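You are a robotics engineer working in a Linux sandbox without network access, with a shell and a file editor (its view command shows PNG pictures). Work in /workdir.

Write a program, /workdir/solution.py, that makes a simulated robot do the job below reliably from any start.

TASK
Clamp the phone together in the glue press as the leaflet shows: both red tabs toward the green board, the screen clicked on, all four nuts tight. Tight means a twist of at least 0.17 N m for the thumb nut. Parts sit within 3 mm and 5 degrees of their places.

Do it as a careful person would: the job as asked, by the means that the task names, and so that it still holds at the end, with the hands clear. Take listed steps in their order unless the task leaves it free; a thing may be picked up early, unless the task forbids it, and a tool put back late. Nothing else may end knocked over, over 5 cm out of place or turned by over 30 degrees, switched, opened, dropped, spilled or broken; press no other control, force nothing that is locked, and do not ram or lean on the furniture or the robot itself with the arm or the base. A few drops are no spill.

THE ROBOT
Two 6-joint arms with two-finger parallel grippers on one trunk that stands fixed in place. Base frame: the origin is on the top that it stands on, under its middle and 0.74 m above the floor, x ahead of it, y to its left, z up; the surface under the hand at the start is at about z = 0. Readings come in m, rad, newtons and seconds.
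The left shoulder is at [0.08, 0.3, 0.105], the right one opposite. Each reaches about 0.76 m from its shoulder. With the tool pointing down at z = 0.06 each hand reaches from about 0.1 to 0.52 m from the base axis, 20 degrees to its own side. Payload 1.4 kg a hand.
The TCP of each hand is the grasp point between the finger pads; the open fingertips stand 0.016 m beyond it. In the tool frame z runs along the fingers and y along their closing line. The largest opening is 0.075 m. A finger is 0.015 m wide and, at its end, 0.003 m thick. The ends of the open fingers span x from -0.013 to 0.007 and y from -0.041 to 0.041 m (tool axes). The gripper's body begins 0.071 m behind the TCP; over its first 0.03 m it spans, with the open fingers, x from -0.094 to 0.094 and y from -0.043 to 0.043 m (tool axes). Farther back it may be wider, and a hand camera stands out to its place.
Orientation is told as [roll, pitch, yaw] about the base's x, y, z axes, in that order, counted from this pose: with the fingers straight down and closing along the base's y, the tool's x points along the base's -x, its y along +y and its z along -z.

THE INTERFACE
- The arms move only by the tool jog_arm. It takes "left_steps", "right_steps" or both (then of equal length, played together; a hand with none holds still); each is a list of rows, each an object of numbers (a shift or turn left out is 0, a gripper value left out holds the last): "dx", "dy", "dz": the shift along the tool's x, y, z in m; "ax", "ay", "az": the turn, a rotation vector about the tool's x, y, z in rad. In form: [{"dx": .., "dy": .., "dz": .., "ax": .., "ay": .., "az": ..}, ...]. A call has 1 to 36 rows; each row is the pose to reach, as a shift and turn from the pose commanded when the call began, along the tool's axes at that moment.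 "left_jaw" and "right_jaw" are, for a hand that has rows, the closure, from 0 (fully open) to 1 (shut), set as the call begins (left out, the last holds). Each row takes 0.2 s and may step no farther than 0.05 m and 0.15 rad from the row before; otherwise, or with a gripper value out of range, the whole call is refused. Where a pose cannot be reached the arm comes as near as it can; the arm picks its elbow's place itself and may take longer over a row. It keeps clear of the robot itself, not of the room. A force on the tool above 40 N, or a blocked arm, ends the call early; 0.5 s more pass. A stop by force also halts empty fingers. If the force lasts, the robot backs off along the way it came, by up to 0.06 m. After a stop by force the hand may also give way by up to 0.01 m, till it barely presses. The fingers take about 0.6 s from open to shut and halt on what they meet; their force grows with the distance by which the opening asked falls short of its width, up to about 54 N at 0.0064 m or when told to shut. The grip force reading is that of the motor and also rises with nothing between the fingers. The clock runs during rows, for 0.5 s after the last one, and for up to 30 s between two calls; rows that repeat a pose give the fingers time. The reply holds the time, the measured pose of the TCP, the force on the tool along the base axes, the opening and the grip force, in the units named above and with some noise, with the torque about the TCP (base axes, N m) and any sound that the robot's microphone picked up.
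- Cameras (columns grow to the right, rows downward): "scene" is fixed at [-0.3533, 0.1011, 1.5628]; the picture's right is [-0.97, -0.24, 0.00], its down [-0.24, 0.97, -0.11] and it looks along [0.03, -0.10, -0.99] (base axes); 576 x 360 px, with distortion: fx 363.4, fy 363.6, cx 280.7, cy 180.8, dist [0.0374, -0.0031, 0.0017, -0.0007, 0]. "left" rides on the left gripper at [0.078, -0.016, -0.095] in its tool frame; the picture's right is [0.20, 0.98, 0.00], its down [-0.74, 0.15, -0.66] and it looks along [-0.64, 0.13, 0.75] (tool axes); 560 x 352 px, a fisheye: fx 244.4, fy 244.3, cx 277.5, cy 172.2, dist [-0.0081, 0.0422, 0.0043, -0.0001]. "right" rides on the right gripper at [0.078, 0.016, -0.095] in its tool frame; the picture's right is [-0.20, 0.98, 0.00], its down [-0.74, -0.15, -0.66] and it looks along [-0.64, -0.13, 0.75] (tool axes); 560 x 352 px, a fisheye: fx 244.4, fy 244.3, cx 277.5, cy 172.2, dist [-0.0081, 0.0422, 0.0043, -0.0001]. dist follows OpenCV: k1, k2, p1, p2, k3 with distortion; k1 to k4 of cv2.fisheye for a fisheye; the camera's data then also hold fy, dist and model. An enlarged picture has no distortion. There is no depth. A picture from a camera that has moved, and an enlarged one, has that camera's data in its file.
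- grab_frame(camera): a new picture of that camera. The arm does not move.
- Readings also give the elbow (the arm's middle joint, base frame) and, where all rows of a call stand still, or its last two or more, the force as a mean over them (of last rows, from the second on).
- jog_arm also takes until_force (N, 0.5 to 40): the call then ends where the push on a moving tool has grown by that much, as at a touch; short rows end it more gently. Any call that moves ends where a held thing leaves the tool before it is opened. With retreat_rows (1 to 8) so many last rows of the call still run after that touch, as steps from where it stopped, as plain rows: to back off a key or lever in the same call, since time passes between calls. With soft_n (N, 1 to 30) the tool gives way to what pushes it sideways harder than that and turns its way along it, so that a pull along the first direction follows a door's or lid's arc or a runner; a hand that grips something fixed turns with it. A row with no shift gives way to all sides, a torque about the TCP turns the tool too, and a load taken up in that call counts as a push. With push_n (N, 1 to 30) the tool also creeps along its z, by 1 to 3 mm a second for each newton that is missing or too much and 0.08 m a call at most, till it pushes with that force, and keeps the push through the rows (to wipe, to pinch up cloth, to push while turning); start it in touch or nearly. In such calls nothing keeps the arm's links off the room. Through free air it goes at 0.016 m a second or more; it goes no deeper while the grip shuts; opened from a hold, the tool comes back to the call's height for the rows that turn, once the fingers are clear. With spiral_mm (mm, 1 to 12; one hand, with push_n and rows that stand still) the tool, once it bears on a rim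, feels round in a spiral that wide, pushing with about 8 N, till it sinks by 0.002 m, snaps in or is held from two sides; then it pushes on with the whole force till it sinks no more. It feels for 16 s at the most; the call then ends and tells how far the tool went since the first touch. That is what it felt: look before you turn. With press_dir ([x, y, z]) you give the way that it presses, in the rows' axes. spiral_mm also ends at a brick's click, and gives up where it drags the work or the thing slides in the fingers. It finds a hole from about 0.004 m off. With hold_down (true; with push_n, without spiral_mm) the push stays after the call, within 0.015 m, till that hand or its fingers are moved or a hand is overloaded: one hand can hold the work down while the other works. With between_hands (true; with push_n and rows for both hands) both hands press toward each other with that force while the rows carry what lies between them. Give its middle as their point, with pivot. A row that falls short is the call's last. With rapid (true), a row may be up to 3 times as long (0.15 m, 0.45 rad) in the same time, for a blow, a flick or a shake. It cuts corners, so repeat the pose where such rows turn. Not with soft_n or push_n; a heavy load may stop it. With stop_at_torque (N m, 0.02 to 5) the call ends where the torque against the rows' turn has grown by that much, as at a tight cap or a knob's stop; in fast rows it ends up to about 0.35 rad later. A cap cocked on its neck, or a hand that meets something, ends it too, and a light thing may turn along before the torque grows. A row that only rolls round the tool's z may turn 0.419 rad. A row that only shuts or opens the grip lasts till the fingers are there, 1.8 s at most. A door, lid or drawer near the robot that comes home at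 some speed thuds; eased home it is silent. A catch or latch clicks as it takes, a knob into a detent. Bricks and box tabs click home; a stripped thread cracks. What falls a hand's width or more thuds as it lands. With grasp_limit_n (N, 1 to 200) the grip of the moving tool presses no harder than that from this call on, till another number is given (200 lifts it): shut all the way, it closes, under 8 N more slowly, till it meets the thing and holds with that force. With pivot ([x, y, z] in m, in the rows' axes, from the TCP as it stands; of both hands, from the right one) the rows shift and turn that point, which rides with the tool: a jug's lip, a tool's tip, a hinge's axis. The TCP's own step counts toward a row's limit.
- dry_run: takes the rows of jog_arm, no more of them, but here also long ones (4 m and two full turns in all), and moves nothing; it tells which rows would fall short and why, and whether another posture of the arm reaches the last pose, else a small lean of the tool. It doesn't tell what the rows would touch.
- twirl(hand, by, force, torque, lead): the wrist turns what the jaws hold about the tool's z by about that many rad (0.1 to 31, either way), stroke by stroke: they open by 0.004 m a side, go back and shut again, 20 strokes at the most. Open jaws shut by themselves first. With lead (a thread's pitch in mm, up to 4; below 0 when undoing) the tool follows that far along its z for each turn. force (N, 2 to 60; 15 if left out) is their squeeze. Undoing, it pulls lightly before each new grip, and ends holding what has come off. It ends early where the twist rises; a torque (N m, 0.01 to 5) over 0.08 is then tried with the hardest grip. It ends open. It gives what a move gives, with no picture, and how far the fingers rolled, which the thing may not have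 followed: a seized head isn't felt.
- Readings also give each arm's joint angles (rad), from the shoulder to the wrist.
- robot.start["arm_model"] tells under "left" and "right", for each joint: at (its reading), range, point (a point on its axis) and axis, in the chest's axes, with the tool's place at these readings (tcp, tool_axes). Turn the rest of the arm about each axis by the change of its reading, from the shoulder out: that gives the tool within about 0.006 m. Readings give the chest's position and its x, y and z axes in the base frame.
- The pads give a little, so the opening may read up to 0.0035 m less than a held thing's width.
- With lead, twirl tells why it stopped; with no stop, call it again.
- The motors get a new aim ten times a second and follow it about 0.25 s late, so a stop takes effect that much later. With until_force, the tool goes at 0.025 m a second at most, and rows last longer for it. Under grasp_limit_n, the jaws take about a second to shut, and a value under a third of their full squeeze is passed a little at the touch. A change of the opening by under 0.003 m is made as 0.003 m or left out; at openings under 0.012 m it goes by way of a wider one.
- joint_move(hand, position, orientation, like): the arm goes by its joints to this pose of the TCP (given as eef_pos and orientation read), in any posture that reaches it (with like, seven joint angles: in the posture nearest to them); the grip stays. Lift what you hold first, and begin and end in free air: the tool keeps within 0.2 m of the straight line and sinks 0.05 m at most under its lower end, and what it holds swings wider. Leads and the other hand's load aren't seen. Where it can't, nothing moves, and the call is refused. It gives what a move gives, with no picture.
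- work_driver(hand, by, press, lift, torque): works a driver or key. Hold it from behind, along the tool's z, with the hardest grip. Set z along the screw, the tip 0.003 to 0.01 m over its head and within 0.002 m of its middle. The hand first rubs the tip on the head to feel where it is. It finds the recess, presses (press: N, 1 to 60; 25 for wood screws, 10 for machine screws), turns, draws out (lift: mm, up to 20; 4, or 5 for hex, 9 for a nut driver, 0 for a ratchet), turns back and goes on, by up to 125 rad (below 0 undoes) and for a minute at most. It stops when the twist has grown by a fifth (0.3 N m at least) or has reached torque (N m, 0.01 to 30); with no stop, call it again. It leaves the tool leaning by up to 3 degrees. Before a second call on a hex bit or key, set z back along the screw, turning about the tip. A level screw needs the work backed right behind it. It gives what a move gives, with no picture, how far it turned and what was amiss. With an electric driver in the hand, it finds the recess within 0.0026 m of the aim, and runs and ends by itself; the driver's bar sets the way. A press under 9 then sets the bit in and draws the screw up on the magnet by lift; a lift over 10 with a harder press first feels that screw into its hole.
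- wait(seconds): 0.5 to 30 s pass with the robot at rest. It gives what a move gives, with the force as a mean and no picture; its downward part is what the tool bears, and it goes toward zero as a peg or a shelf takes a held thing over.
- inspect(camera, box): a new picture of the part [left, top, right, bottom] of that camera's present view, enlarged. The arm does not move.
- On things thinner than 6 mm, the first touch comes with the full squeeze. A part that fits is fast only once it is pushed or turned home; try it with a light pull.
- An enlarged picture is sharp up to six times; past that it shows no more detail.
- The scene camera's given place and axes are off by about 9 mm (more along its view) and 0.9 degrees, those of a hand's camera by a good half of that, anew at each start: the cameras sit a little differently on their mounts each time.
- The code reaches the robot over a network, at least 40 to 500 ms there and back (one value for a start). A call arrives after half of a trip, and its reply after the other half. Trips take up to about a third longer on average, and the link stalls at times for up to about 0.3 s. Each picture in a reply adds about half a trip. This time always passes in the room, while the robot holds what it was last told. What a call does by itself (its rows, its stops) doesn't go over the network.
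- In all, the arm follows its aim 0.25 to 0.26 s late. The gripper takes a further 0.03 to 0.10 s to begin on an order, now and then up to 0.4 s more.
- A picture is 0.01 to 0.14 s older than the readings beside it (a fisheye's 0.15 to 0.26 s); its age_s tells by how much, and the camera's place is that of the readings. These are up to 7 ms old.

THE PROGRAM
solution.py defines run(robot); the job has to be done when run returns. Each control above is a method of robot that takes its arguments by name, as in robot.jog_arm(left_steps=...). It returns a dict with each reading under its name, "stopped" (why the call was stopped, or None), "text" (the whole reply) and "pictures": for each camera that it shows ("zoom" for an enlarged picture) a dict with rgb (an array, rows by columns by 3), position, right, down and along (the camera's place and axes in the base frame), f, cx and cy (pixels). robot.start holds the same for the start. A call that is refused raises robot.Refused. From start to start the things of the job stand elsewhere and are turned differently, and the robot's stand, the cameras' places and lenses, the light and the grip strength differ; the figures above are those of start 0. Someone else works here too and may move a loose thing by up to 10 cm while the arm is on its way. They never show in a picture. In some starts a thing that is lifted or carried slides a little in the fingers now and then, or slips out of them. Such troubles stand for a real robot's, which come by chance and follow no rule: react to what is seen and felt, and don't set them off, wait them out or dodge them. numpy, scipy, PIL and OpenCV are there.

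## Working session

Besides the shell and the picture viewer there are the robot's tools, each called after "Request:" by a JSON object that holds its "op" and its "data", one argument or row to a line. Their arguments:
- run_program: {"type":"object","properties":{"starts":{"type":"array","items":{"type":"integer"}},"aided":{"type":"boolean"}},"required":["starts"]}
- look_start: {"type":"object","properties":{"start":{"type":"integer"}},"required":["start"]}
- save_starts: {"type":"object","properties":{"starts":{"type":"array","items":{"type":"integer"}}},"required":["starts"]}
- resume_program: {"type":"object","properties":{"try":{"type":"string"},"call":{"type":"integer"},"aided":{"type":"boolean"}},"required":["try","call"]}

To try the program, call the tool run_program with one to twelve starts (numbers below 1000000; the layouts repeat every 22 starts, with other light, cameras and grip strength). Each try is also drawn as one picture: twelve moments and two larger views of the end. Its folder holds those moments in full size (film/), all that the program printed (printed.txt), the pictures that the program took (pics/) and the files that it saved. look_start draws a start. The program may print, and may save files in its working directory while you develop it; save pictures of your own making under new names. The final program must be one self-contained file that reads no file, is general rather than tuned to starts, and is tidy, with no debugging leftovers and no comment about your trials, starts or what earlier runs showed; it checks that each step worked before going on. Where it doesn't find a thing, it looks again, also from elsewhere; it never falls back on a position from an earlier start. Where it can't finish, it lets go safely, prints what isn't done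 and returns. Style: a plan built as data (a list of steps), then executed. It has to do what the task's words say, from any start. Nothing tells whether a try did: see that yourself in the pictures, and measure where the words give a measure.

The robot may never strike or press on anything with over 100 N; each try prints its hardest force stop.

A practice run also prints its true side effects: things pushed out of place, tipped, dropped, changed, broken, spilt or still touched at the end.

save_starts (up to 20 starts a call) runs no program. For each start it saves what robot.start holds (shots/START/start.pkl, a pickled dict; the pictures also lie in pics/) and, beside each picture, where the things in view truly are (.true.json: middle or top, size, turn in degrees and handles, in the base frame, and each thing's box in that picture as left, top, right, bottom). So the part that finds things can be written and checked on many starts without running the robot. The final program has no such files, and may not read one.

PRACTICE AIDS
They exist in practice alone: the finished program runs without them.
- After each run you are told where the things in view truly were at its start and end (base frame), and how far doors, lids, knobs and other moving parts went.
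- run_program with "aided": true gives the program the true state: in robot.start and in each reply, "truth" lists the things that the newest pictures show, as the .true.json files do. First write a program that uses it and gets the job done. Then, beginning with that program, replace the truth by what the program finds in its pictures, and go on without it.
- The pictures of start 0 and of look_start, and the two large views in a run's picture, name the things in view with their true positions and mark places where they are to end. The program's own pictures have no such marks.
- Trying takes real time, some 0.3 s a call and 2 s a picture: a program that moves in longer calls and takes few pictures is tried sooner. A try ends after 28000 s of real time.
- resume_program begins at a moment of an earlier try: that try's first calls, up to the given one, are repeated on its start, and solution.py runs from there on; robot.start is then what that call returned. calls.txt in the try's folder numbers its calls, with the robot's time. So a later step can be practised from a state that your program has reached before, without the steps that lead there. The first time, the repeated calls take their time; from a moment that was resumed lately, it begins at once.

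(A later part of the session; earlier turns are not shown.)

```bash
cd /workdir; cat dev/p3_vision.py
```

```text
# ---------------------------------------------------------------- pictures

HUES = {"red": (357, 13, 0.5), "orange": (24, 10, 0.6), "brass": (45, 11, 0.56),
        "green": (130, 35, 0.3), "blue": (224, 19, 0.27)}
SHADES = {*HUES, "black", "inside", "grey"}
GLOSSY = ["red", "orange"]
TABLE_COLOUR = np.array([165, 155, 130], np.float32)


def ramp(value, low, high):
    return np.clip((value - low) / (high - low), 0, 1)


class View:
    """One picture, with its colours scaled by balance, where its camera stood, and what rides on that."""

    def __init__(self, picture, pose, balance=1.0, riders=()):
        self.image = cv2.GaussianBlur(picture["rgb"].astype(np.float32) * np.float32(balance), (0, 0), 0.7)
        self.f, self.centre = picture["f"], np.array([picture["cx"], picture["cy"]]) - 0.5
        self.fisheye = picture["dist"] if picture.get("model") == "fisheye" else None
        self.pose, self.riders = pose, riders
        self.size = np.array(self.image.shape[1::-1])
        self.hsv = cv2.cvtColor(self.image, cv2.COLOR_RGB2HSV)
        self.shades = {}

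    def pixels(self, plane):
        """Pixels of points on the plane at unit distance before the camera."""
        if self.fisheye is not None:
            plane = fisheye_bend(plane, self.fisheye)
        return plane * self.f + self.centre

    def project(self, points):
        local = carry(inverse(self.pose), points)
        return self.pixels(local[..., :2] / np.maximum(local[..., 2:], 1e-4))

    def at_height(self, pixels, height):
        """The points at that height which these pixels show."""
        plane = (pixels - self.centre) / self.f
        if self.fisheye is not None:
            table = np.tan(np.linspace(0, 1.4, 200))
            bent = fisheye_bend(table[:, None], self.fisheye)[:, 0]
            plane = unit(plane) * np.interp(norm(plane), bent, table)[..., None]
        rays = plane @ self.pose[:3, :2].T + self.pose[:3, 2]
        return self.pose[:3, 3] + rays * (height - self.pose[2, 3]) / np.minimum(rays[..., 2:], -1e-3)

    def scale(self, point):
        """Pixels to a metre of level ground near that point."""
        origin, *steps = self.project(point + MM * np.array([[0, 0, 0], [1, 0, 0], [0, 1, 0]]))
        return np.sqrt(abs(np.linalg.det(steps - origin))) / MM

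    def shows(self, pixels, margin=2):
        inside = np.all((pixels > margin) & (pixels < self.size - 1 - margin), axis=-1)
        return inside if self.fisheye is None else inside & (norm(pixels - self.centre) < 1.12 * self.f)

    def shade(self, colour):
        """How much each pixel looks like that colour, from 0 to 1."""
        if colour not in self.shades:
            hue, saturation, value = np.moveaxis(self.hsv, 2, 0)
            if colour in HUES:
                middle, spread, least = HUES[colour]
                shade = (ramp(np.abs(wrapped(hue - middle, 360)), spread * 1.2, spread * 0.8)
                         * ramp(saturation, least - 0.08, least + 0.08) * ramp(value, 18, 30))
            elif colour == "black":
                shade = ramp(value, 75, 50) * ramp(saturation * value, 24, 14)
            elif colour == "inside":
                shade = ramp(value, 105, 75) * ramp(saturation * value, 40, 25)
            elif colour == "grey":
                warmth = (self.image[..., 0] - self.image[..., 2]) / np.maximum(value, 1)
                shade = ramp(value, 60, 85) * ramp(saturation, 0.3, 0.2) * ramp(warmth, 0.14, 0.08)
            else:
                shade = (ramp(np.abs(hue - 42), 30, 20) * ramp(np.abs(saturation - 0.27), 0.22, 0.16)
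                         * ramp(value, 45, 65))
            self.shades[colour] = shade.astype(np.float32)
        return self.shades[colour]


def camera_pose(picture):
    return frame(picture["position"], nearest_rotation(np.c_[picture["right"], picture["down"], picture["along"]]))


def colour_balance(picture):
    """The scaling that gives the table in this picture its standard colour."""
    view = View(picture, camera_pose(picture))
    pixels = view.project(table_grid(0.01))
    pixels = pixels[view.shows(pixels)][None]
    (hue, saturation, value), colours = sample(view.hsv, pixels)[0].T, sample(view.image, pixels)[0]
    warm = (np.abs(hue - 45) < 45) & (saturation < 0.5) & (value > 0.6 * np.percentile(value, 70))
    return TABLE_COLOUR / np.median(colours[warm] if warm.sum() > 50 else colours, axis=0)


def table_grid(step):
    """Points on the part of the table where the hands can work."""
    x, y = np.meshgrid(np.arange(0.0, 0.55, step), np.arange(-0.54, 0.54, step))
    return np.c_[x.ravel(), y.ravel(), np.zeros(x.size)]


def fisheye_bend(plane, dist):
    radius = np.maximum(norm(plane), 1e-9)
    angle = np.arctan(radius)
    return plane * (angle * np.polyval([*dist[::-1], 1], angle ** 2) / radius)[..., None]


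def sample(image, pixels):
    pixels = pixels.astype(np.float32)
    return cv2.remap(image, pixels[..., 0], pixels[..., 1], cv2.INTER_LINEAR, borderMode=cv2.BORDER_REPLICATE)


def first_hits(camera, plane, scene):
    """Depth and colour of what the rays through these points meet first; scene holds (model, pose)."""
    rays = np.c_[plane, np.ones(len(plane))]
    depth, colour = np.full(len(rays), np.inf), np.full(len(rays), "", "U8")
    for model, pose in scene:
        local = inverse(pose) @ camera
        eye, turned = local[:3, 3], rays @ local[:3, :3].T
        near = np.flatnonzero(norm(np.cross(unit(turned), model.middle - eye)) < model.radius)
        if len(near):
            way, met = model.cast(eye, turned[near])
            closer = way < depth[near]
            depth[near[closer]], colour[near[closer]] = way[closer], met[closer]
    return depth, colour


def visible_edges(view, model, pose, scene):
    """The model's edge points that the view should show: index, place and outward normal."""
    local = inverse(view.pose) @ pose
    eye = inverse(local)[:3, 3]
    facing = [np.sum(n * unit(eye - model.points), 1) for n in model.normals]
    grazing = (np.sum(model.normals[0] * model.normals[1], 1) < 0.5) & (np.maximum(*facing) < 0.15) & np.isin(model.colours, GLOSSY)
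    index = np.flatnonzero(np.where(model.rim, facing[0] > 0.15, ((facing[0] > 0) != (facing[1] > 0)) & ~grazing))
    points = carry(local, model.points[index])
    plane = points[:, :2] / np.maximum(points[:, 2:], 1e-4)
    keep = (points[:, 2] > 0.02) & view.shows(view.pixels(plane), 4)
    index, points, plane = index[keep], points[keep], plane[keep]

    def seen(directions):
        turned = directions @ local[:3, :3].T
        return turned[:, :2] - plane * turned[:, 2:]

    along = seen(model.tangents[index])
    normal = unit(along[:, ::-1] * [1, -1])
    inward = np.where((facing[0][index] > 0)[:, None], model.inward[0][index], model.inward[1][index])
    normal *= -np.sign(np.sum(normal * seen(inward), 1))[:, None]
    side = normal * 2.5 / view.f
    depth, colour = first_hits(view.pose, np.vstack([plane, plane + side, plane - side]), [(model, pose)])
    depth, colour = depth.reshape(3, -1), colour.reshape(3, -1)
    keep = (depth[0] > points[:, 2] - 1.5 * MM) & (norm(along) > 0.2)
    keep &= model.rim[index] & (colour[1] != model.colours[index]) | ~model.rim[index] & (
        (colour[1] != model.colours[index]) & (depth[1] > points[:, 2] - 8 * MM))
    scene = [*scene, *((rider, view.pose @ place) for rider, place in view.riders)]
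    if scene:
        depth, colour = first_hits(view.pose, np.vstack([plane + 2 * side, plane - 2 * side]), scene)
        keep &= depth.reshape(2, -1).min(0) > points[:, 2] - 1.5 * MM
        keep &= colour[:len(plane)] != model.colours[index]
    return index[keep], plane[keep], normal[keep]


def match_edges(view, model, pose, scene, reach):
    """Looks up to reach pixels across each visible edge point for that edge in the picture.

    Gives the points' indices, their normals, how far out the edge lies and how clear it is.
    """
    index, plane, normal = visible_edges(view, model, pose, scene)
    if not len(index):
        return index, normal, np.zeros(0), np.zeros(0)
    steps = np.arange(-reach - 4, reach + 5)
    pixels = view.pixels(plane[:, None] + normal[:, None] * steps[:, None] / view.f)
    profile = sample(view.image, pixels)
    change = np.zeros(profile.shape[:2])
    change[:, 1:-1] = norm(profile[:, 2:] - profile[:, :-2]) / 2
    score = change / (change + 0.08 * norm(profile) + 3)
    for colour in set(model.colours[index]) & SHADES:
        rows = model.colours[index] == colour
        shade = sample(view.shade(colour), pixels[rows])
        fall = np.zeros(shade.shape)
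        fall[:, 4:-4] = (shade[:, :-8] + shade[:, 1:-7] + shade[:, 2:-6]
                         - shade[:, 8:] - shade[:, 7:-1] - shade[:, 6:-2]) / 3
        score[rows] *= (0.12 if reach > 4 else 0.25 if colour in HUES else 0.5) + np.maximum(fall, 0)
    peak = (change >= np.roll(change, 1, 1)) & (change > np.roll(change, -1, 1)) & (change > 1.5)
    score *= peak * view.shows(pixels, 1) * (np.abs(steps) <= reach) * np.exp(-0.5 * (steps / reach) ** 2)
    rows, best = np.arange(len(index)), np.clip(score.argmax(1), 1, len(steps) - 2)
    before, at, after = (change[rows, best + k] for k in (-1, 0, 1))
    offset = steps[best] + np.clip(0.5 * (before - after) / np.minimum(before - 2 * at + after, -1e-6), -0.5, 0.5)
    return index, normal, offset, np.minimum(score[rows, best] / 0.25, 1)


class Fit:
    """A fitted pose: the share and number of edge points that agree, their weight, and its information matrix."""

    def __init__(self, pose, support, count, weight, information):
        self.pose, self.support, self.count, self.weight, self.information = pose, support, count, weight, information


def fit_pose(views, model, start, spread, scene=(), reaches=(12, 6, 3, 2), expected=None):
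    """Moves the model from start until its edges lie on the pictures' edges.

    spread is how far the pose may lie from the expected one: six standard deviations along the
    outer axes, or a covariance matrix.
    """
    pose, expected = start, start if expected is None else expected
    prior = np.linalg.inv(spread) if np.ndim(spread) == 2 else np.diag(1 / np.square(spread))
    for reach in reaches:
        slopes, offsets, clarity = [], [], []
        for view in views:
            index, normal, offset, clear = match_edges(view, model, pose, scene, reach)
            world = carry(pose, model.points[index])
            local = carry(inverse(view.pose), world)
            pull = np.c_[normal, -np.sum(normal * local[:, :2], 1) / local[:, 2]] * view.f / local[:, 2:]
            pull = pull @ view.pose[:3, :3].T
            slopes.append(np.c_[pull, np.cross(world - pose[:3, 3], pull)])
            offsets.append(offset)
            clarity.append(clear)
        slopes, offsets, clarity = np.vstack(slopes), np.concatenate(offsets), np.concatenate(clarity)
        step, rest = np.zeros(6), offsets
        for width in np.geomspace(reach * 1.5, max(1.2, reach * 0.35), 6):
            weight = clarity * np.maximum(1 - (rest / width) ** 2, 0) ** 2 / max(1.0, reach * 0.4) ** 2
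            information = slopes.T @ (slopes * weight[:, None])
            step = np.linalg.solve(information + prior, slopes.T @ (weight * offsets) + prior @ gap(expected, pose))
            rest = offsets - slopes @ step
        pose = nudged(pose, step)
    agree = (np.abs(rest) < 1.3) & (clarity > 0.25)
    strain = gap(pose, expected)
    weight = np.sum(agree * clarity * (1 - 0.3 * rest ** 2)) - 0.5 * strain @ prior @ strain
    return Fit(pose, agree.sum() / max(len(agree), 1), int(agree.sum()), weight, information)


def fit_closely(views, model, pose, spread, scene, far=4 * MM):
    """The best of several fits that begin at the pose and around it, and find edges up to far from it."""
    camera = views[0].pose
    reach = int(np.clip(far * views[0].f / norm(pose[:3, 3] - camera[:3, 3]), 10, 45))
    shifts = np.vstack([np.zeros(3), np.eye(3), -np.eye(3)]) * [0.5 * far, 0.5 * far, far] @ camera[:3, :3].T
    fits = [fit_pose(views, model, frame(shift) @ pose, spread, scene, (*first, 8, 5, 3, 2), pose)
            for shift, first in [(shifts[0], (reach, reach, reach // 2))] + [(shift, (reach // 2,)) for shift in shifts]]
    return max(fits, key=lambda fit: fit.weight)


def likeness(view, kind, pose, scene, probe, shifts=np.zeros((1, 2))):
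    """How well the kind's colours end at its edges, from -1 to 1, for each shift in the picture."""
    index, plane, normal = visible_edges(view, kind.model, pose, scene)
    across = normal * max(2.6 / view.f, probe / norm(pose[:3, 3] - view.pose[:3, 3]))
    total = np.zeros(len(shifts))
    for colour in kind.colours:
        rows = np.flatnonzero(kind.model.colours[index] == colour)
        rows = rows[::len(rows) // 50 + 1]
        if len(rows) > 5:
            inner, outer = (sample(view.shade(colour), view.pixels(plane[rows] + side * across[rows]) + shifts[:, None])
                            for side in (-1, 1))
            total += (inner - outer).mean(1)
    return total / len(kind.colours)


def patches(view, kind):
    """The outlines of patches that have the kind's first colour and about its size."""
    mask = (view.shade(kind.colours[0]) > 0.5).astype(np.uint8)
    count, labels, stats, centres = cv2.connectedComponentsWithStats(mask)
    for label in 1 + np.flatnonzero(stats[1:, cv2.CC_STAT_AREA] > 15):
        point = view.at_height(centres[label], kind.spot[2])
        area = stats[label, cv2.CC_STAT_AREA] / view.scale(point) ** 2
        steep = unit(view.pose[:3, 3] - point)[2] > 0.45
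        if steep and -0.05 < point[0] < 0.62 and abs(point[1]) < 0.6 and 0.25 < area / kind.area < 5:
            yield cv2.convexHull(np.argwhere(labels == label)[:, ::-1].astype(np.int32))


def guesses(view, kind, outline, height, scene):
    """Level poses at that height for a thing whose spot lies within the outline, best first."""
    step = max(2 * MM, kind.model.radius / 22)
    middle = view.at_height(outline[:, 0].mean(0), height + kind.spot[2])
    stride = max(1, int(step * view.scale(middle)))
    mask = cv2.fillConvexPoly(np.zeros(view.size[::-1], np.uint8), outline, 1)
    places = np.vstack([np.argwhere(mask[::stride, ::stride])[:, ::-1] * stride, outline[:1, 0]]).astype(float)
    turns = np.arange(0, 2 * np.pi / kind.symmetry, 2 * step / kind.model.radius) if kind.symmetry else [0.0]
    found = []
    for yaw in turns:
        scores = likeness(view, kind, flat(*middle, yaw) @ frame(-kind.spot), scene, 1.3 * step,
                          places - view.project(middle))
        for _ in range(STOCK.get(kind, 1)):
            best = scores.argmax()
            point = view.at_height(places[best], height + kind.spot[2])
            found.append((scores[best], flat(*point, yaw) @ frame(-kind.spot)))
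            scores = np.where(norm(places - places[best]) < 8 * stride, -1, scores)
    return [pose for score, pose in sorted(found, key=lambda pair: -pair[0]) if score > 0.25]


def refit(view, kind, pose, scene, shift, turn, tilt=None):
    """Fits a thing that lies within about that shift and turn of the pose; None if it isn't there."""
    tilt = turn if tilt is None else tilt
    distance = norm(pose[:3, 3] - view.pose[:3, 3])
    reach = int(np.clip(1.5 * np.hypot(shift, turn * kind.model.radius) * view.f / distance, 4, 40))
    reaches = [r for r in (reach, reach * 2 // 3, reach // 3) if r > 3] + [3, 2]
    spread = [shift] * 3 + [tilt, tilt, turn if kind.symmetry else 0.001]
    fit = fit_pose([view], kind.model, pose, spread, scene, reaches)
    fit.likeness = likeness(view, kind, fit.pose, scene, 1.5 * MM)[0]
    sharpness = min(1, view.scale(fit.pose[:3, 3]) * MM / 1.2)
    fit.merit = fit.count * (fit.support - 0.4) * fit.likeness * sharpness
    return fit if fit.support > 0.5 and fit.count > 15 and fit.likeness > 0.3 else None


def fit_resting(view, kind, pose, scene, shift=3 * MM):
    """Fits a thing in a close picture: level, unless it clearly leans. None if it isn't there."""
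    turn = 0.04 if kind.symmetry else 0.001
    level = fit_closely([view], kind.model, levelled(pose), [shift] * 3 + [0.012, 0.012, turn], scene)
    leaning = fit_closely([view], kind.model, pose, [2 * shift] * 3 + [0.15, 0.15, 2 * turn], scene, 8 * MM)
    fit = leaning if leaning.weight > 1.12 * level.weight + 3 else level
    good = fit.support > 0.55 and fit.count > 20 and likeness(view, kind, fit.pose, scene, 1.5 * MM)[0] > 0.25
    return fit if good else None


def alike(kind, pose, other, shift, turn):
    """Whether two poses of a thing are the same but for that shift and turn."""
    step = gap(pose, other)
    yaw = wrapped(yaw_of(pose) - yaw_of(other), 2 * np.pi / kind.symmetry) if kind.symmetry else 0
    return norm(step[:3]) < shift and abs(yaw) < turn and norm(pose[:3, 2] - other[:3, 2]) < turn


def plainly_shows(view, kind, pose, scene):
    """Whether a thing in that pose would show large enough, from above, and mostly uncovered."""
    middle = carry(pose, kind.model.middle)
    if not view.shows(view.project(carry(pose, kind.spot)), 8) or unit(view.pose[:3, 3] - middle)[2] < 0.6:
        return False
    edges = len(visible_edges(view, kind.model, pose, scene)[0])
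    return view.scale(middle) * MM > 0.7 and edges > 0.15 * len(kind.model.points)


def detect(view, kind, scene, height=7 * MM, skip=lambda point: False):
    """Fits of the things of this kind that the view may show, best first; but not at points to skip."""
    found = []
    for outline in patches(view, kind):
        tried = []
        if all(map(skip, view.at_height(outline[:, 0], height + kind.spot[2]))):
            continue
        for pose in guesses(view, kind, outline, height, scene):
            if len(tried) < 2 + STOCK.get(kind, 1) and not any(alike(kind, pose, other, 0.012, 0.35) for other in tried):
                tried.append(pose)
                found.append(refit(view, kind, pose, scene, 5 * MM, 0.07))
    return sorted(filter(None, found), key=lambda fit: -fit.merit)
```

```bash
cd /workdir; cat dev/p4_arm.py
```

```text
# ---------------------------------------------------------------- one arm

JOINTS = [0, 1, 3, 4, 5, 6]
FRICTION = np.array([0.002, 0.0045, 0.003, 0.007, 0.01, 0.008])
SHAKE = np.array([0.008, 0.012, 0.012, 0.026, 0.03, 0.03])
# Joint offsets, joint gains, the arm's base and the camera's mount.
ERROR_SPREAD = np.r_[[0.03] * 6, [0.01] * 6, 0.03, 0.03, 0.001, 0.002, 0.002, 0.015, 0.006, 0.006, 0.009, [0.012] * 3]
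SIGHTING_NOISE = np.diag(np.square([0.0005] * 3 + [0.003] * 3))
LEVER = np.array([1, 1, 1, 0.05, 0.05, 0.05])
WIDEST = 0.075
ROW_KEYS = ("dx", "dy", "dz", "ax", "ay", "az")


class Arm:
    """An arm's kinematics, the errors of its readings, and its plain moves.

    Joint angles are always readings. chain gives the pose that is read with them; camera and tool
    give the true poses, as far as the errors are known.
    """

    def __init__(self, robot, hand):
        start, model = robot.start, robot.start["arm_model"][hand]
        chest = np.array(start["chest position"])
        self.robot, self.hand, self.side = robot, hand, 1 if hand == "left" else -1
        self.points, self.axes = np.array(model["point"])[JOINTS] + chest, unit(np.array(model["axis"])[JOINTS])
        self.home = np.array(model["at"])[JOINTS]
        self.lowest, self.highest = (np.array(model["range"])[JOINTS] + [0.04, -0.04]).T
        self.lowest[2] = 0.6
        self.tcp = frame(model["tcp"] + chest, nearest_rotation(np.array(model["tool_axes"]).T))
        self.snaps = 0
        self.read(start)
        self.command = self.chain(self.joints)[0]
        self.mount = inverse(self.command) @ camera_pose(start["pictures"][hand])
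        self.fingers = inverse(self.mount)
        self.balance = colour_balance(start["pictures"][hand])
        self.sightings, self.calibrated, self.parked = [], False, False
        self.load, self.grip = None, None
        self.spread = ERROR_SPREAD.copy()
        self.set_errors(np.zeros(len(ERROR_SPREAD)))

    # Kinematics

    def chain(self, joints):
        """The pose that is read at these joint angles, and its slope by each of them."""
        turned, shift, points, axes = np.eye(3), np.zeros(3), np.zeros((6, 3)), np.zeros((6, 3))
        for k, change in enumerate(joints - self.home):
            points[k], axes[k] = turned @ self.points[k] + shift, turned @ self.axes[k]
            turned = turned @ rotation(self.axes[k] * change)
            shift = points[k] - turned @ self.points[k]
        pose = frame(shift, turned) @ self.tcp
        return pose, np.vstack([np.cross(axes, pose[:3, 3] - points).T, axes.T])

    def set_errors(self, errors):
        self.errors = errors
        self.base, self.true_mount = nudged(np.eye(4), errors[12:18]), self.mount @ nudged(np.eye(4), errors[18:])

    def flange(self, joints):
        pose, slopes = self.chain(joints + self.errors[:6] + self.errors[6:12] * (joints - self.home))
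        return self.base @ pose, slopes

    def camera(self, joints=None):
        return self.flange(self.joints if joints is None else joints)[0] @ self.true_mount

    def tool(self, joints=None):
        return self.camera(joints) @ self.fingers

    def upper_arm(self, joints):
        """The places of the shoulder and the elbow."""
        swing, lift = (rotation(self.axes[k] * (joints[k] - self.home[k])) for k in (0, 1))
        shoulder = self.points[0] + swing @ (self.points[1] - self.points[0])
        return shoulder, shoulder + swing @ lift @ (self.points[2] - self.points[1])

    def spare(self, joints):
        """How far the joints are from the ends of their ranges."""
        return np.minimum(joints - self.lowest, self.highest - joints).min()

    def azimuth(self, point):
        return np.arctan2(*(point - self.points[0])[1::-1])

    def nearest(self, goal, seed=None):
        """The joint angles that bring the tool as near to the pose as their ranges allow."""
        if seed is None:
            azimuth = self.azimuth(goal[:3, 3] - 0.044 * goal[:3, 0])
            roll = wrapped(yaw_of(goal[:3, :3] @ DOWN) - azimuth)
            seed = np.array([azimuth * self.axes[0, 2], 0.5, 1.4, 1.2, np.pi / 2, roll * self.axes[5, 2]])
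        joints, to_tool = np.clip(seed, self.lowest, self.highest), self.true_mount @ self.fingers
        for _ in range(16):
            flange, slopes = self.flange(joints)
            miss, slopes = gap(goal, flange @ to_tool) * LEVER, slopes * LEVER[:, None]
            for _ in range(3):
                step = np.linalg.solve(slopes.T @ slopes + 1e-6 * np.eye(6), slopes.T @ miss)
                held = (joints <= self.lowest) & (step < -1e-9) | (joints >= self.highest) & (step > 1e-9)
                if not held.any():
                    break
                slopes[:, held] = 0
            joints = np.clip(joints + step / max(1, np.abs(step).max() / 0.4), self.lowest, self.highest)
            if np.abs(step).max() < 2e-4:
                break
        return joints

    def solve(self, goal, seed=None):
        """The joint angles for a true pose of the tool, or None where it is out of reach."""
        joints = self.nearest(goal, seed)
        return joints if norm(gap(goal, self.tool(joints)) * LEVER) < 0.15 * MM else None

    def learn(self, seen, information, press):
        """Refines the errors from a fit of the press, made with the camera where it is believed to be."""
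        weight = np.linalg.inv(4 * np.linalg.inv(information + np.eye(6)) + SIGHTING_NOISE)
        self.sightings.append((self.joints, inverse(self.camera()) @ seen, weight))
        self.relearn(press)

    def relearn(self, press):
        for _ in range(3):
            normal, pull = np.diag(self.spread ** -2.0), -self.errors / self.spread ** 2
            for joints, relative, weight in self.sightings:
                flange, slopes = self.flange(joints)
                camera = flange @ self.true_mount
                seen = camera @ relative
                slopes = moving_with(seen[:3, 3], flange) @ slopes
                slopes = np.hstack([slopes, slopes * (joints - self.home), moving_with(seen[:3, 3], self.base),
                                    moving_with(seen[:3, 3], camera) @ np.kron(np.eye(2), camera[:3, :3])])
                miss = gap(press, seen)
                weight = weight / max(1, miss @ weight @ miss / 20)
                normal, pull = normal + slopes.T @ weight @ slopes, pull + slopes.T @ weight @ miss
            self.set_errors(self.errors + np.linalg.solve(normal, pull))

    # Readings and pictures

    def read(self, reply):
        """Takes the joint angles from a reply, sharpened by its finer reading of the pose."""
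        self.reply, self.opening = reply, reply[self.hand + "_gripper_width"]
        self.snaps += "snap" in str(reply.get("heard"))
        joints = np.array(reply[self.hand + "_joint angles"])[JOINTS]
        axes = Rotation.from_euler("xyz", reply[self.hand + "_orientation"]).as_matrix() @ DOWN
        pose, slopes = self.chain(joints)
        trust = np.array([8, 8, 8, 0.7, 0.7, 0.7])
        miss, slopes = gap(frame(reply[self.hand + "_eef_pos"], axes), pose) * trust, slopes * trust[:, None]
        self.joints = joints + np.linalg.solve(slopes.T @ slopes + np.eye(6), slopes.T @ miss)
        return reply

    def look(self, points=None):
        """A picture from this hand: all that it sees, or enlarged around the points."""
        riders = [(hand_model(round(self.opening / MM)), self.fingers)]
        if points is None:
            picture = self.robot.grab_frame(camera=self.hand)["pictures"][self.hand]
            return View(picture, self.camera(), self.balance, riders)
        whole = View(self.robot.start["pictures"][self.hand], self.camera())
        local = carry(inverse(whole.pose), points)
        plane = np.clip(local[:, :2] / np.maximum(local[:, 2:], 1e-3), -1.0, 1.0)
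        middle, half = (plane.max(0) + plane.min(0)) / 2, max(0.3, np.ptp(plane, axis=0).max() / 2 * 1.06)
        low, high = whole.pixels(middle + np.array([[-half, 0], [half, 0]]))
        row = np.clip((low[1] + high[1]) / 2, 8, whole.size[1] - 8)
        box = np.clip([low[0], row - 8, high[0], row + 8], 0, np.tile(whole.size, 2))
        picture = self.robot.inspect(camera=self.hand, box=[int(round(edge)) for edge in box])["pictures"]["zoom"]
        return View(picture, self.camera(), self.balance, riders)

    def find_fingers(self, views):
        """Fits the open fingertips, which stand still in the pictures while the background changes."""
        tips = hand_model(round(self.opening / MM), tips_only=True)
        bright = np.percentile([view.image for view in views], 85, axis=0)
        camera = frame(self.true_mount[:3, 3], self.mount[:3, :3])
        still = View({**self.robot.start["pictures"][self.hand], "rgb": bright}, camera)
        spread = [8 * MM] * 3 + [0.006] * 3
        fits = [fit_pose([still], tips, frame(np.multiply(shift, 8 * MM)), spread, (), (12, 8, 5, 3, 2), np.eye(4))
                for shift in itertools.product((0, 1, -1), repeat=3)]
        best = max(fits, key=lambda fit: fit.count)
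        if best.support < 0.6:
            raise Trouble(f"the {self.hand} camera does not show its fingers")
        self.fingers = inverse(camera) @ best.pose
        sharp = self.look(carry(self.tool(), tips.corners))
        sharp.pose, sharp.riders = camera, ()
        self.fingers = inverse(camera) @ fit_pose([still, sharp], tips, best.pose, spread, (), (5, 3, 2), np.eye(4)).pose
        self.mount = frame(inverse(self.fingers)[:3, 3], self.mount[:3, :3])
        self.spread[18:21], self.errors[18:21] = MM, 0

    def body(self, joints=None):
        """The hand and what it holds, as (model, pose) pairs."""
        tool = self.tool(joints)
        held = [(self.load.kind.model, tool @ self.grip)] if self.load else []
        return [(hand_model(round(self.opening / MM)), tool)] + held

    # Moves

    def play(self, path, **options):
        """Commands each of these joint angles for a row. Returns whether no stop ended that."""
        poses = [self.chain(joints)[0] for joints in path]
        rows = []
        for before, pose in zip([self.command] + poses, poses):
            step = gap(pose, before)
            count = int(max(norm(step[:3]) / 0.047, norm(step[3:]) / 0.145)) + 1
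            rows += [nudged(before, step * (k + 1) / count) for k in range(count)]
        for first in range(0, len(rows), 36):
            steps = [gap(inverse(self.command) @ pose, np.eye(4)) for pose in rows[first:first + 36]]
            options[self.hand + "_steps"] = [dict(zip(ROW_KEYS, map(float, step))) for step in steps]
            self.read(self.robot.jog_arm(**options))
            self.command = rows[first:first + 36][-1]
            if self.reply["stopped"]:
                say('  STOP', self.reply["stopped"], self.reply[self.hand + '_contact_force'], self.reply[self.hand + '_ft_torque'])
                self.relax()
                return False
        return True

    def relax(self):
        """Commands the pose in which the arm stands. That ends any push, and makes the command known again."""
        self.command = self.chain(self.joints)[0]
        with contextlib.suppress(self.robot.Refused):
            self.read(self.robot.joint_move(hand=self.hand, position=self.reply[self.hand + "_eef_pos"],
                                            orientation=self.reply[self.hand + "_orientation"],
                                            like=self.reply[self.hand + "_joint angles"]))

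    def push(self, force, rows, **options):
        """Presses straight down with that force. Returns the tool's pose under that load."""
        down = self.tool()[:3, :3].T @ (0, 0, -1)
        self.read(self.robot.jog_arm(**{self.hand + "_steps": [{"dz": 0.0}] * rows}, push_n=force,
                                     press_dir=[float(part) for part in down], **options))
        pressed = self.tool()
        say('  push', force, options, self.reply[self.hand + '_contact_force'])
        self.relax()
        return pressed

    def jaw(self, opening, **options):
        return {self.hand + "_jaw": float(np.clip(1 - opening / WIDEST, 0, 1)), **options}

    def lead(self, goal, start=None):
        """The command that brings each joint from start to the goal in spite of its friction."""
        return goal + FRICTION * np.clip((goal - (self.joints if start is None else start)) / 0.002, -1, 1)

    def glide(self, goal, stride=3 * MM, **options):
        """Goes slowly and straight to these joint angles. Returns the tool's remaining gap to them."""
        count = int(norm(gap(self.tool(goal), self.tool()) * LEVER) / stride) + 1
        end = self.lead(goal)
        self.play([end + (self.joints - goal) * (count - k - 1) / count for k in range(count)] + [end] * 2, **options)
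        return gap(self.tool(goal), self.tool())

    def rise(self, height):
        self.glide(self.nearest(raised(self.tool(), height), self.joints), 5 * MM)

    def shift_jaws(self, opening, **options):
        """Opens or shuts the fingers while the arm holds its command."""
        self.read(self.robot.jog_arm(**{self.hand + "_steps": [{"dz": 0.0}] * 2}, **self.jaw(opening, **options)))

    def settle(self, goal, shake=SHAKE, tolerance=0.6 * MM, tries=3):
        """Comes to rest at these joint angles, with a dying shake that frees the joints' friction."""
        swings = [goal + shake * size * (-1) ** k for k, size in enumerate(np.linspace(1, 0.28, 6))]
        for _ in range(tries):
            if not self.play([joints for joints in swings for _ in range(2)] + [goal] * 3):
                raise Trouble("the hand met something")
            miss = gap(self.chain(goal)[0], self.chain(self.joints)[0])
            size = norm(miss * LEVER)
            self.command = nudged(self.command, -miss * 0.3)
            if size < tolerance:
                return
```

```bash
cd /workdir; cat dev/p5_bench.py
```

```text
# ---------------------------------------------------------------- the bench: what lies where

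CRUISE, CELL = 0.082, 0.003
TRUNK = Model([prism(circle(80, -30, sides=12), 0, 600, "black"), prism(circle(110, -30, sides=12), 0, 50, "black"),
               *(prism(circle(130, 60, y, sides=12), 0, 130, "black") for y in (300, -300))], 8.0)
WALL = Model([prism(rectangle(3000, 200, y=200), 0, 900, "grey", "none")])


class Thing:
    """A part and its pose, with the merit of the picture that gave it. Once in its place, it is done."""

    def __init__(self, kind, pose, merit=0.0):
        self.kind, self.pose, self.merit, self.done = kind, pose, merit, False

    def clearance(self, model, pose):
        return clearance(model, pose, self.kind.model, self.pose)

    def covers(self, point, margin):
        """Whether the point lies over or under its patch of colour."""
        point, patch = carry(inverse(self.pose), point)[:2], self.kind.patch[:, :2]
        return np.all((point > patch.min(0) - margin) & (point < patch.max(0) + margin))

    def rivals(self, other):
        """Whether the two claim the same patch of colour, or the same room."""
        for first, second in ((self, other), (other, self)):
            if first.kind.colours[0] == second.kind.colours[0] and first.covers(carry(second.pose, second.kind.spot), 0.006):
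                return True
        return self.kind is other.kind and self.clearance(other.kind.model, other.pose) < -3 * MM


class Bench:
    """Both arms, and what is known about the things on the table."""

    def __init__(self, robot):
        self.robot = robot
        self.arms = [Arm(robot, hand) for hand in HANDS]
        self.press, self.leaflet, self.things = None, None, []
        self.cells = table_grid(CELL)
        self.bare, self.watched = np.zeros(len(self.cells), bool), np.zeros(len(self.cells), bool)

    def scene(self, *left_out):
        """All that is known to be on the table or in a hand, as (model, pose) pairs."""
        for arm in self.arms:
            if arm.load:
                arm.load.pose = arm.tool() @ arm.grip
        return [(thing.kind.model, thing.pose) for thing in (self.press, self.leaflet, *self.things)
                if thing not in left_out]

    def loose(self, kind=None):
        held = [arm.load for arm in self.arms]
        return [thing for thing in self.things if not thing.done and thing not in held and kind in (None, thing.kind)]

    # Getting about

    def room(self, arm, joints):
        """How far the hand and its load keep from the tall things and from the arm's own upper part."""
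        tall = [(TRUNK, np.eye(4)), (LEAFLET.model, self.leaflet.pose), (WALL, self.leaflet.pose)]
        tall += [other.body()[0] for other in self.arms if other is not arm and other.parked]
        body = arm.body(joints)
        shoulder, elbow = arm.upper_arm(joints)
        points = carry(body[0][1], body[0][0].shell) - shoulder
        along = np.clip(points @ (elbow - shoulder) / norm(elbow - shoulder) ** 2, 0, 1)
        own = norm(points - along[:, None] * (elbow - shoulder)).min() - 0.03
        return min(own, *(clearance(*part, *other) for part in body for other in tall))

    def aloft(self, arm, joints, height=CRUISE):
        """The joint angles that lift the hand straight up until all of it is at that height."""
        for _ in range(3):
            lack = height - min(carry(pose, model.corners)[:, 2].min() for model, pose in arm.body(joints))
            if lack < MM:
                break
            joints = arm.nearest(raised(arm.tool(joints), lack), joints)
        return joints

    def route(self, arm, goal):
        """Joint angles that lead up, across and down to the goal, clear of the tall things."""
        first, last = self.aloft(arm, arm.joints), self.aloft(arm, goal)
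        wanted = min(0.02, self.room(arm, first) - 2 * MM, self.room(arm, last) - 2 * MM)

        def moved(joints, radius):
            tool = arm.tool(joints)
            outward = np.r_[tool[:2, 3] - arm.points[0, :2], 0]
            return arm.nearest(frame(unit(outward) * radius - outward) @ tool, joints)

        best = None
        for vias in ([], *([moved(first, radius), moved(last, radius)] for radius in (0.32, 0.24, 0.19))):
            corners = [first, *vias, last]
            across = [self.aloft(arm, joints) for a, b in zip(corners, corners[1:]) for joints in between(arm, a, b)]
            room = min(self.room(arm, joints) for joints in across)
            if best is None or room > best[0]:
                best = room, across
            if room >= wanted:
                break
        if norm(gap(arm.tool(goal), arm.tool()) * [1, 1, 0, 0.05, 0.05, 0.05]) < 0.008:
            return between(arm, arm.joints, goal, 0.02)
        return straight(arm, arm.joints, first) + best[1] + straight(arm, last, goal)

    def travel(self, arm, goal, **options):
        """Takes the hand to these joint angles, with the other arm out of the way."""
        for other in self.arms:
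            if other is not arm:
                self.park(other)
        self.drive(arm, goal, **options)

    def drive(self, arm, goal, **options):
        arm.parked = False
        if options and self.aloft(arm, arm.joints) is not arm.joints:
            self.drive(arm, self.aloft(arm, arm.joints, CRUISE + 4 * MM))
        for _ in range(2):
            path = [arm.joints] + self.route(arm, goal)
            arrived = arm.play([arm.lead(b, a) for a, b in zip(path, path[1:])] + [arm.lead(goal, path[-2])] * 3, **options)
            self.check_load(arm)
            if arrived and norm(gap(arm.tool(goal), arm.tool()) * LEVER) < 0.012:
                return
            arm.relax()
        raise Trouble(f"the {arm.hand} arm did not get through")

    def check_load(self, arm):
        if arm.load and not -5 * MM < arm.opening - arm.load.kind.width < 4 * MM:
            arm.load.pose, arm.load.merit = flat(*(arm.tool() @ arm.grip)[:2, 3]), 0.0
            name, arm.load = arm.load.kind.name, None
            raise Trouble(f"the {name} is not in the fingers")

    def park(self, arm):
        """Draws the arm in and swings it outward as far as there is room."""
        if not arm.parked:
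            poses = [np.array([swing * arm.side * arm.axes[0, 2], -0.2, 1.9, 1.35, np.pi / 2, 0])
                     for swing in (-0.4, -0.2, 0, 0.2, 0.4, 0.6, 0.8, 1.0)]
            free = list(itertools.takewhile(lambda joints: self.room(arm, joints) > 0.03, poses))
            self.drive(arm, (free or poses[:1])[-1], **arm.jaw(WIDEST))
            arm.parked = True

    def viewpoints(self, arm, point, distances=(0.24,), margin=0.03):
        """Joint angles from which the hand's camera sees the point, clear of the fingers."""
        camera = inverse(arm.fingers)
        sight = camera[:3, :3] @ [0, -np.sin(0.3), np.cos(0.3)]
        for distance, turn, lean, roll in itertools.product(distances, (0, 0.7, -0.7, 1.4, -1.4), (0.1, 0.35, 0.6),
                                                            (0, 0.3, -0.3)):
            axes = (rotation((0, 0, arm.azimuth(point))) @ rotation((roll, -lean, 0)) @ rotation((0, 0, turn)) @ DOWN)
            pose = frame(point - axes @ (camera[:3, 3] + distance * sight), axes)
            joints = arm.solve(pose) if (axes @ sight)[2] < -0.6 else None
            if joints is not None and self.aloft(arm, joints) is joints and self.room(arm, joints) > margin:
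                yield joints

    # Getting to know the press and the arms

    def find_press(self):
        """Finds the press in the scene camera. Till the leaflet is measured, the hands shun the space behind it."""
        picture = self.robot.start["pictures"]["scene"]
        camera, balance = camera_pose(picture), colour_balance(picture)
        whole = View(picture, camera, balance)
        fits = detect(whole, PRESS, (), 0)
        for y in (0.0, 0.2, -0.2):
            if not fits:
                pixels = whole.project(np.array([[x, y + side, 0] for x in (0.05, 0.5) for side in (0.2, -0.2)]))
                box = np.clip(np.r_[pixels.min(0), pixels.max(0)], 0, np.tile(whole.size, 2))
                picture = self.robot.inspect(camera="scene", box=[int(edge) for edge in box])["pictures"]["zoom"]
                fits = detect(View(picture, camera, balance), PRESS, (), 0)
        if not fits:
            raise Trouble("the press is not to be seen")
        pose, yaw = fits[0].pose, yaw_of(fits[0].pose)
        self.press = Thing(PRESS, flat(*pose[:2, 3], 0, yaw if np.sin(yaw) < 0 else yaw + np.pi))
        self.leaflet = Thing(LEAFLET, self.press.pose @ flat(y=0.34))

    def sight_press(self, arm, views):
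        """Fits the press in a hand's pictures from one place, and learns from it. Returns its pose as they show it."""
        spread, scene = [2 * MM] * 3 + [0.012] * 3, self.scene(self.press)
        fit = max((fit_pose(views, PRESS.model, self.press.pose, spread, scene, (reach, reach // 2, 5, 3, 2))
                   for reach in (8, 22)), key=lambda fit: fit.weight)
        say('  press', round(fit.support, 2), fit.count, mm(gap(fit.pose, self.press.pose)), 'f', round(views[0].f))
        if fit.support < 0.6 or fit.count < 60:
            return None
        relative = inverse(views[0].pose) @ fit.pose
        arm.learn(fit.pose, fit.information, self.press.pose)
        for view in views:
            view.pose = arm.camera()
        return arm.camera() @ relative

    def calibrate(self, arm):
        """Looks at the press from several sides, to learn the arm's errors and where its fingers are."""
        views, visited = [], []
        for _ in range(10):
            choices = list(self.viewpoints(arm, self.press.pose[:3, 3], (0.22, 0.28), 0.04 if arm.sightings else 0.07))
            if not visited:
                goal = min(choices, key=lambda joints: norm(joints - arm.joints))
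            else:
                goal = max(choices, key=lambda joints: norm((np.array(visited) - joints) * [1, 2, 2, 2, 2, 0.6]).min()
                           - 0.1 * np.abs(joints - arm.joints).max())
            self.travel(arm, goal)
            visited.append(goal)
            view = arm.look()
            views.append((arm.joints, view))
            fit = len(arm.sightings) > 1 and refit(view, PRESS, self.press.pose, self.scene(self.press), 5 * MM, 0.03)
            for rough in () if fit else detect(view, PRESS, (), 0)[:1]:
                fit = refit(view, PRESS, rough.pose, (), 0.01, 0.05) or rough
            if fit:
                say('  press', round(fit.support, 2), fit.count, mm(gap(fit.pose, self.press.pose)))
                turned = abs(wrapped(yaw_of(fit.pose) - yaw_of(self.press.pose))) > np.pi / 2
                arm.learn(fit.pose @ flat(yaw=np.pi * turned), fit.information, self.press.pose)
            if len(arm.sightings) >= 7:
                break
        else:
            raise Trouble(f"the {arm.hand} camera does not find the press")
        first = not any(other.calibrated for other in self.arms)
        arm.find_fingers([view for _, view in views])
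        arm.relearn(self.press.pose)
        if first:
            self.anchor(arm)
        for joints, view in views:
            view.pose, view.riders = arm.camera(joints), [(hand_model(round(arm.opening / MM)), arm.fingers)]
        if first:
            self.find_leaflet([view for _, view in views])
        arm.calibrated = True
        say(arm.hand, 'errors', arm.errors.round(3), 'fingers', mm(gap(arm.true_mount @ arm.fingers, np.eye(4))), 'res', np.std([mm(gap(self.press.pose, arm.camera(q) @ r)) for q, r, w in arm.sightings], 0).round(2))
        self.notice(*(view for _, view in views))

    def anchor(self, arm):
        """Moves the press, and what was placed by it, to where this arm has found it."""
        shift = inverse(flat(*arm.base[:2, 3], 0, yaw_of(arm.base)))
        for thing in (self.press, self.leaflet):
            thing.pose = shift @ thing.pose
        arm.relearn(self.press.pose)

    def find_leaflet(self, views):
        spread = [0.04, 0.04, 0.002, 0.003, 0.003, 0.06]
        fits = [fit_pose(views, LEAFLET.model, self.leaflet.pose @ flat(x, y), spread, (), (24, 14, 8, 4, 2))
                for x in (-0.08, -0.04, 0, 0.04, 0.08) for y in (-0.05, -0.025, 0, 0.025)]
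        best = max(fits, key=lambda fit: fit.count)
        say('leaflet', best.count, round(best.support, 2), mm(gap(inverse(self.press.pose) @ best.pose, np.eye(4))))
        if best.support > 0.45:
            self.leaflet.pose = best.pose

    # Finding the parts

    def notice(self, *views):
        """Brings the loose things, and the map of bare table, up to date with these whole pictures."""
        loose = self.loose()
        settled = [thing for thing in self.things if thing not in loose]
        claims, sure = [], list(settled)
        for thing in loose:
            plain = [view for view in views if plainly_shows(view, thing.kind, thing.pose, self.scene(thing))]
            fits = filter(None, [refit(view, thing.kind, thing.pose, self.scene(thing), 4 * MM, 0.05) for view in plain])
            best = max(fits, key=lambda fit: fit.merit, default=None)
            if best and (best.merit > 0.5 * thing.merit or not alike(thing.kind, best.pose, thing.pose, 0.008, 0.15)):
                thing.pose, thing.merit = best.pose, best.merit
            if best or not plain:
                claims.append(thing)
            if best and best.support > 0.85 and best.merit > 25:
                sure.append(thing)
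        for view in views:
            self.map_table(view)
            for kind in STOCK:
                if sum(thing.kind is kind for thing in sure) < STOCK[kind]:
                    fits = detect(view, kind, self.scene(*loose), skip=functools.partial(self.explained, sure, kind))
                    claims += [Thing(kind, fit.pose, fit.merit) for fit in fits]
        self.things = settled
        for claim in sorted(claims, key=lambda thing: -thing.merit * (1.3 if thing in loose else 1)):
            if (sum(thing.kind is claim.kind for thing in self.things) < STOCK[claim.kind]
                    and (claim in loose or claim.merit > 8) and not any(map(claim.rivals, self.things))):
                self.things.append(claim)
        say('things', *('\n     %-14s %s merit %.0f%s' % (t.kind.name, mm(gap(t.pose, np.eye(4))).round(), t.merit, '' if t in loose else ' NEW') for t in self.loose() if t not in loose), 'GONE', [t.kind.name for t in loose if t not in self.things])

    def explained(self, sure, kind, point):
        """Whether the kind's colour at this point belongs to the leaflet's print or to one of the sure things."""
        x, y, _ = carry(inverse(self.leaflet.pose), point)
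        return (y > LEAFLET.model.low[1] + 0.005 and (abs(x) < 0.25 or y > 0.05)
                or any(thing.kind.colours[0] == kind.colours[0] and thing.covers(point, 0.012) for thing in sure))

    def map_table(self, view):
        pixels = view.project(self.cells)
        index = np.flatnonzero(view.shows(pixels) & (unit(view.pose[:3, 3] - self.cells)[:, 2] > 0.6))
        for part in np.array_split(index, len(index) // 20000 + 1) if len(index) else ():
            bare = sample(view.shade("table"), pixels[None, part])[0] > 0.5
            self.bare[part[bare]] = self.watched[part[bare]] = True

    def search(self, kind):
        """Looks over the table, at the least watched places first, until a loose thing of this kind shows."""
        for _ in range(12):
            if self.loose(kind):
                return
            spots = [np.array([x, y, 0]) for x in (0.1, 0.27, 0.44) for y in np.linspace(-0.42, 0.42, 7)]
            near = [norm(self.cells - spot) < 0.1 for spot in spots]
            if min(self.watched[cells].mean() for cells in near) > 0.9:
                self.watched[:] = False
            lack = [1 - self.watched[cells].mean() - 0.8 * norm(spot - self.press.pose[:3, 3]) for spot, cells in zip(spots, near)]
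            best = int(np.argmax(lack))
            self.watched |= near[best]
            self.look_at(spots[best])
        raise Trouble(f"no {kind.name} is to be seen")

    def look_at(self, point):
        """Takes a whole picture of the table around the point, from as straight above as may be."""
        for arm in sorted(self.arms, key=lambda arm: norm(point - arm.points[0]) + 0.1 * arm.parked):
            choices = list(self.viewpoints(arm, point))
            if choices:
                self.travel(arm, min(choices, key=lambda joints: norm(arm.camera(joints)[:2, 3] - point[:2])
                                     + 0.03 * norm(joints - arm.joints) + 0.04 * random.random()), **arm.jaw(WIDEST))
                return self.notice(arm.look())


def between(arm, start, end, stride=0.04):
    """Joint angles on the direct way from start to end, a row apart; without the start."""
    step = gap(arm.tool(end), arm.tool(start))
    turn = max(np.abs(end - start).max(), norm(step[3:]))
    count = int(max(norm(step[:3]) / stride, abs(end - start)[0] / 0.11, turn / 0.13)) + 1
    return [start + (end - start) * (k + 1) / count for k in range(count)]


def straight(arm, start, end):
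    """Joint angles that keep the tool on the straight line from start to end; without the start."""
    if start is end:
        return []
    origin, step, path = arm.tool(start), gap(arm.tool(end), arm.tool(start)), between(arm, start, end, 0.02)
    return [arm.nearest(nudged(origin, step * (k + 1) / len(path)), joints) for k, joints in enumerate(path)]
```

```bash
cd /workdir; cat dev/p6_grasp.py
```

```text
# ---------------------------------------------------------------- choosing a grasp

RELEASE = 6 * MM
NEAR, SNUG = 6 * MM, 1.2 * MM


@functools.lru_cache(maxsize=None)
def holds(kind):
    """Ways to hold a kind of thing, cheapest first: (cost, the tool's pose in the thing's frame, the grip).

    The grip is the thing's pose in the tool's frame once the fingers have squared it up.
    """
    spins = np.arange(16) * np.pi / 8 if kind.round_grip else (0, np.pi)
    slides = (0,) if kind.round_grip else (0, 0.006, -0.006, 0.013, -0.013)
    rolls = (0, 0.14, -0.14) if kind.width < 0.025 else (0,)
    found = []
    for spin, slide, pitch, roll in itertools.product(spins, slides, np.radians([0, 9, -9, 18, -18, 28, -28]), rolls):
        def tool(lean):
            axes = rotation((0, 0, spin)) @ rotation((lean, 0, 0)) @ rotation((0, pitch, 0)) @ DOWN
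            height = kind.tips + 5 * MM * abs(np.sin(pitch)) + (kind.width / 2 + NEAR) * abs(np.sin(lean))
            return frame((slide, 0, height) - TIP * MM * axes[:, 2], axes)

        if clearance(hand_model(round(kind.width / MM) + 10), tool(roll), kind.model, np.eye(4)) > SNUG:
            found.append((2.5 * abs(pitch) + 50 * abs(slide) + 9 * abs(roll), tool(roll), inverse(tool(0))))
    return sorted(found, key=lambda hold: hold[0])


class Stance:
    """How one arm comes down to a pose of its tool: at what cost, and which loose things hinder it."""

    def __init__(self, cost, hindrances, opening):
        self.cost, self.hindrances, self.opening = cost, hindrances, opening


class Grasp:
    """One way to take a thing and bring it to a goal."""

    def __init__(self, arm, thing, hold, grip, goal, take, put, cost):
        self.arm, self.thing, self.hold, self.grip, self.goal = arm, thing, hold, grip, goal
        self.opening, self.hindrances = take.opening, take.hindrances + put.hindrances
        self.cost = cost + take.cost + put.cost


class Planner:
    """Finds grasps that are within reach and keep the hand clear of everything else."""

    def __init__(self, bench):
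        self.bench, self.failures = bench, []

    def stance(self, arm, tool, thing, openings, rise=0.035):
        """The best Stance for this pose of the tool with one of these openings, or None."""
        bench = self.bench
        joints = arm.solve(tool) if norm(tool[:2, 3] - arm.points[0, :2]) < 0.62 else None
        above = None if joints is None else arm.solve(raised(tool, rise), joints)
        if above is None:
            return None
        spare = min(arm.spare(joints), arm.spare(above))
        room = min(bench.room(arm, q) for q in (joints, above, bench.aloft(arm, above)))
        if spare < 0.03 or room < 5 * MM:
            return None
        others = [other for other in (bench.press, *bench.things)
                  if other is not thing and norm(other.pose[:3, 3] - tool[:3, 3]) < other.kind.model.radius + 0.16]
        options = []
        for order, opening in enumerate(openings):
            hand = hand_model(round(opening / MM))
            gaps = [min(other.clearance(hand, raised(tool, lift)) for lift in (2.5 * MM, 0.012)) for other in others]
            close = [other for other, size in zip(others, gaps) if size < SNUG]
            if all(other in bench.loose() for other in close):
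                cost = (0.4 * order + 10 * len(close) + 300 * max(0, NEAR - min(gaps, default=1)) + 4 * self.clutter(tool, opening)
                        + 8 * max(0, 0.15 - spare) + 60 * max(0, 0.025 - room))
                options.append(Stance(cost, close, opening))
        return min(options, key=lambda option: option.cost, default=None)

    def clutter(self, tool, opening):
        """The share of the ground under low fingertips that has not been seen bare."""
        if carry(tool, (0, 0, TIP * MM))[2] > 0.009:
            return 0.0
        tips = carry(tool, [(0, side * (opening / 2 + 2 * MM), TIP * MM) for side in (1, -1)])
        under = [norm(self.bench.cells[:, :2] - tip[:2]) < 6 * MM for tip in tips]
        return max(1 - self.bench.bare[cells].mean() if cells.any() else 0 for cells in under)

    def taking(self, arm, thing, pose, hold):
        openings = [min(WIDEST, thing.kind.width + spare) for spare in (0.014, 0.007)]
        return self.stance(arm, pose @ hold, thing, openings)

    def putting(self, arm, thing, goal, grip):
        return self.stance(arm, goal @ inverse(grip), thing, [thing.kind.width + RELEASE])

    def handicap(self, arm, thing, hold):
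        """What it costs to change arms, and to repeat a grasp that has failed."""
        repeats = sum(kind is thing.kind and hand is arm and norm(gap(thing.pose @ hold, tool) * LEVER) < 0.01
                      for kind, hand, tool in self.failures)
        return 0.4 * arm.parked + 1.5 * repeats

    def direct(self, thing, goals, suits=lambda arm, goal, grip: True):
        """The cheapest Grasp that brings the thing to one of the goals, or None."""
        best, puts = None, {}
        for (cost, hold, grip), arm in itertools.product(holds(thing.kind), self.bench.arms):
            cost += self.handicap(arm, thing, hold)
            if best and cost >= best.cost or not any(suits(arm, goal, grip) for goal in goals):
                continue
            take = self.taking(arm, thing, thing.pose, hold)
            for goal in goals if take and not (best and cost + take.cost >= best.cost) else ():
                key = arm, (goal @ inverse(grip)).round(4).tobytes()
                if key not in puts:
                    puts[key] = suits(arm, goal, grip) and self.putting(arm, thing, goal, grip)
                grasp = puts[key] and Grasp(arm, thing, hold, grip, goal, take, puts[key], cost)
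                if grasp and (best is None or grasp.cost < best.cost):
                    best = grasp
        return best

    def free_spots(self, thing):
        """Level poses for the thing on bare table, clear of all else, the nearest to the press first."""
        bench, model = self.bench, thing.kind.model
        covered = bench.cells[~bench.bare]
        covered = covered[model.distance(carry(inverse(thing.pose), covered + (0, 0, thing.pose[2, 3] + MM))) > 0.004]
        middle = (bench.press.pose[:3, 3] + (0.26, 0, 0)) / 2
        for point in sorted(table_grid(0.03), key=lambda point: norm(point - middle)):
            nearby = covered[norm(covered - point) < model.radius + 0.015]
            for yaw in np.arange(8 if thing.kind.symmetry else 1) * np.pi / 4 if point[0] > 0.08 else ():
                pose = flat(*point, yaw)
                inside = model.distance(carry(inverse(pose), nearby + (0, 0, MM))) < 0.01 if len(nearby) else []
                if np.sum(inside) < 4 and all(clearance(model, pose, *other) > 0.014 for other in bench.scene(thing)):
                    yield pose

    def relay(self, thing, goals=(), suits=lambda arm, goal, grip: True):
        """A Grasp that sets the thing down on a free spot, from where it can be brought to one of the goals."""
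        best, count = None, 0
        for spot in itertools.islice(self.free_spots(thing), 120):
            first = self.direct(thing, self.turns(thing.kind, spot))
            start, thing.pose = thing.pose, spot
            second = first and goals and self.direct(thing, goals, suits)
            thing.pose = start
            if first and (second or not goals):
                cost, count = first.cost + (second.cost if goals else 0), count + 1
                if best is None or cost < best[0]:
                    best = cost, first
                if count > 8 or cost < 2:
                    break

    @staticmethod
    def turns(kind, pose):
        """The poses in which the thing would sit the same."""
        count = kind.symmetry or 16
        return [pose @ flat(yaw=2 * np.pi * k / count) for k in range(count)]
```

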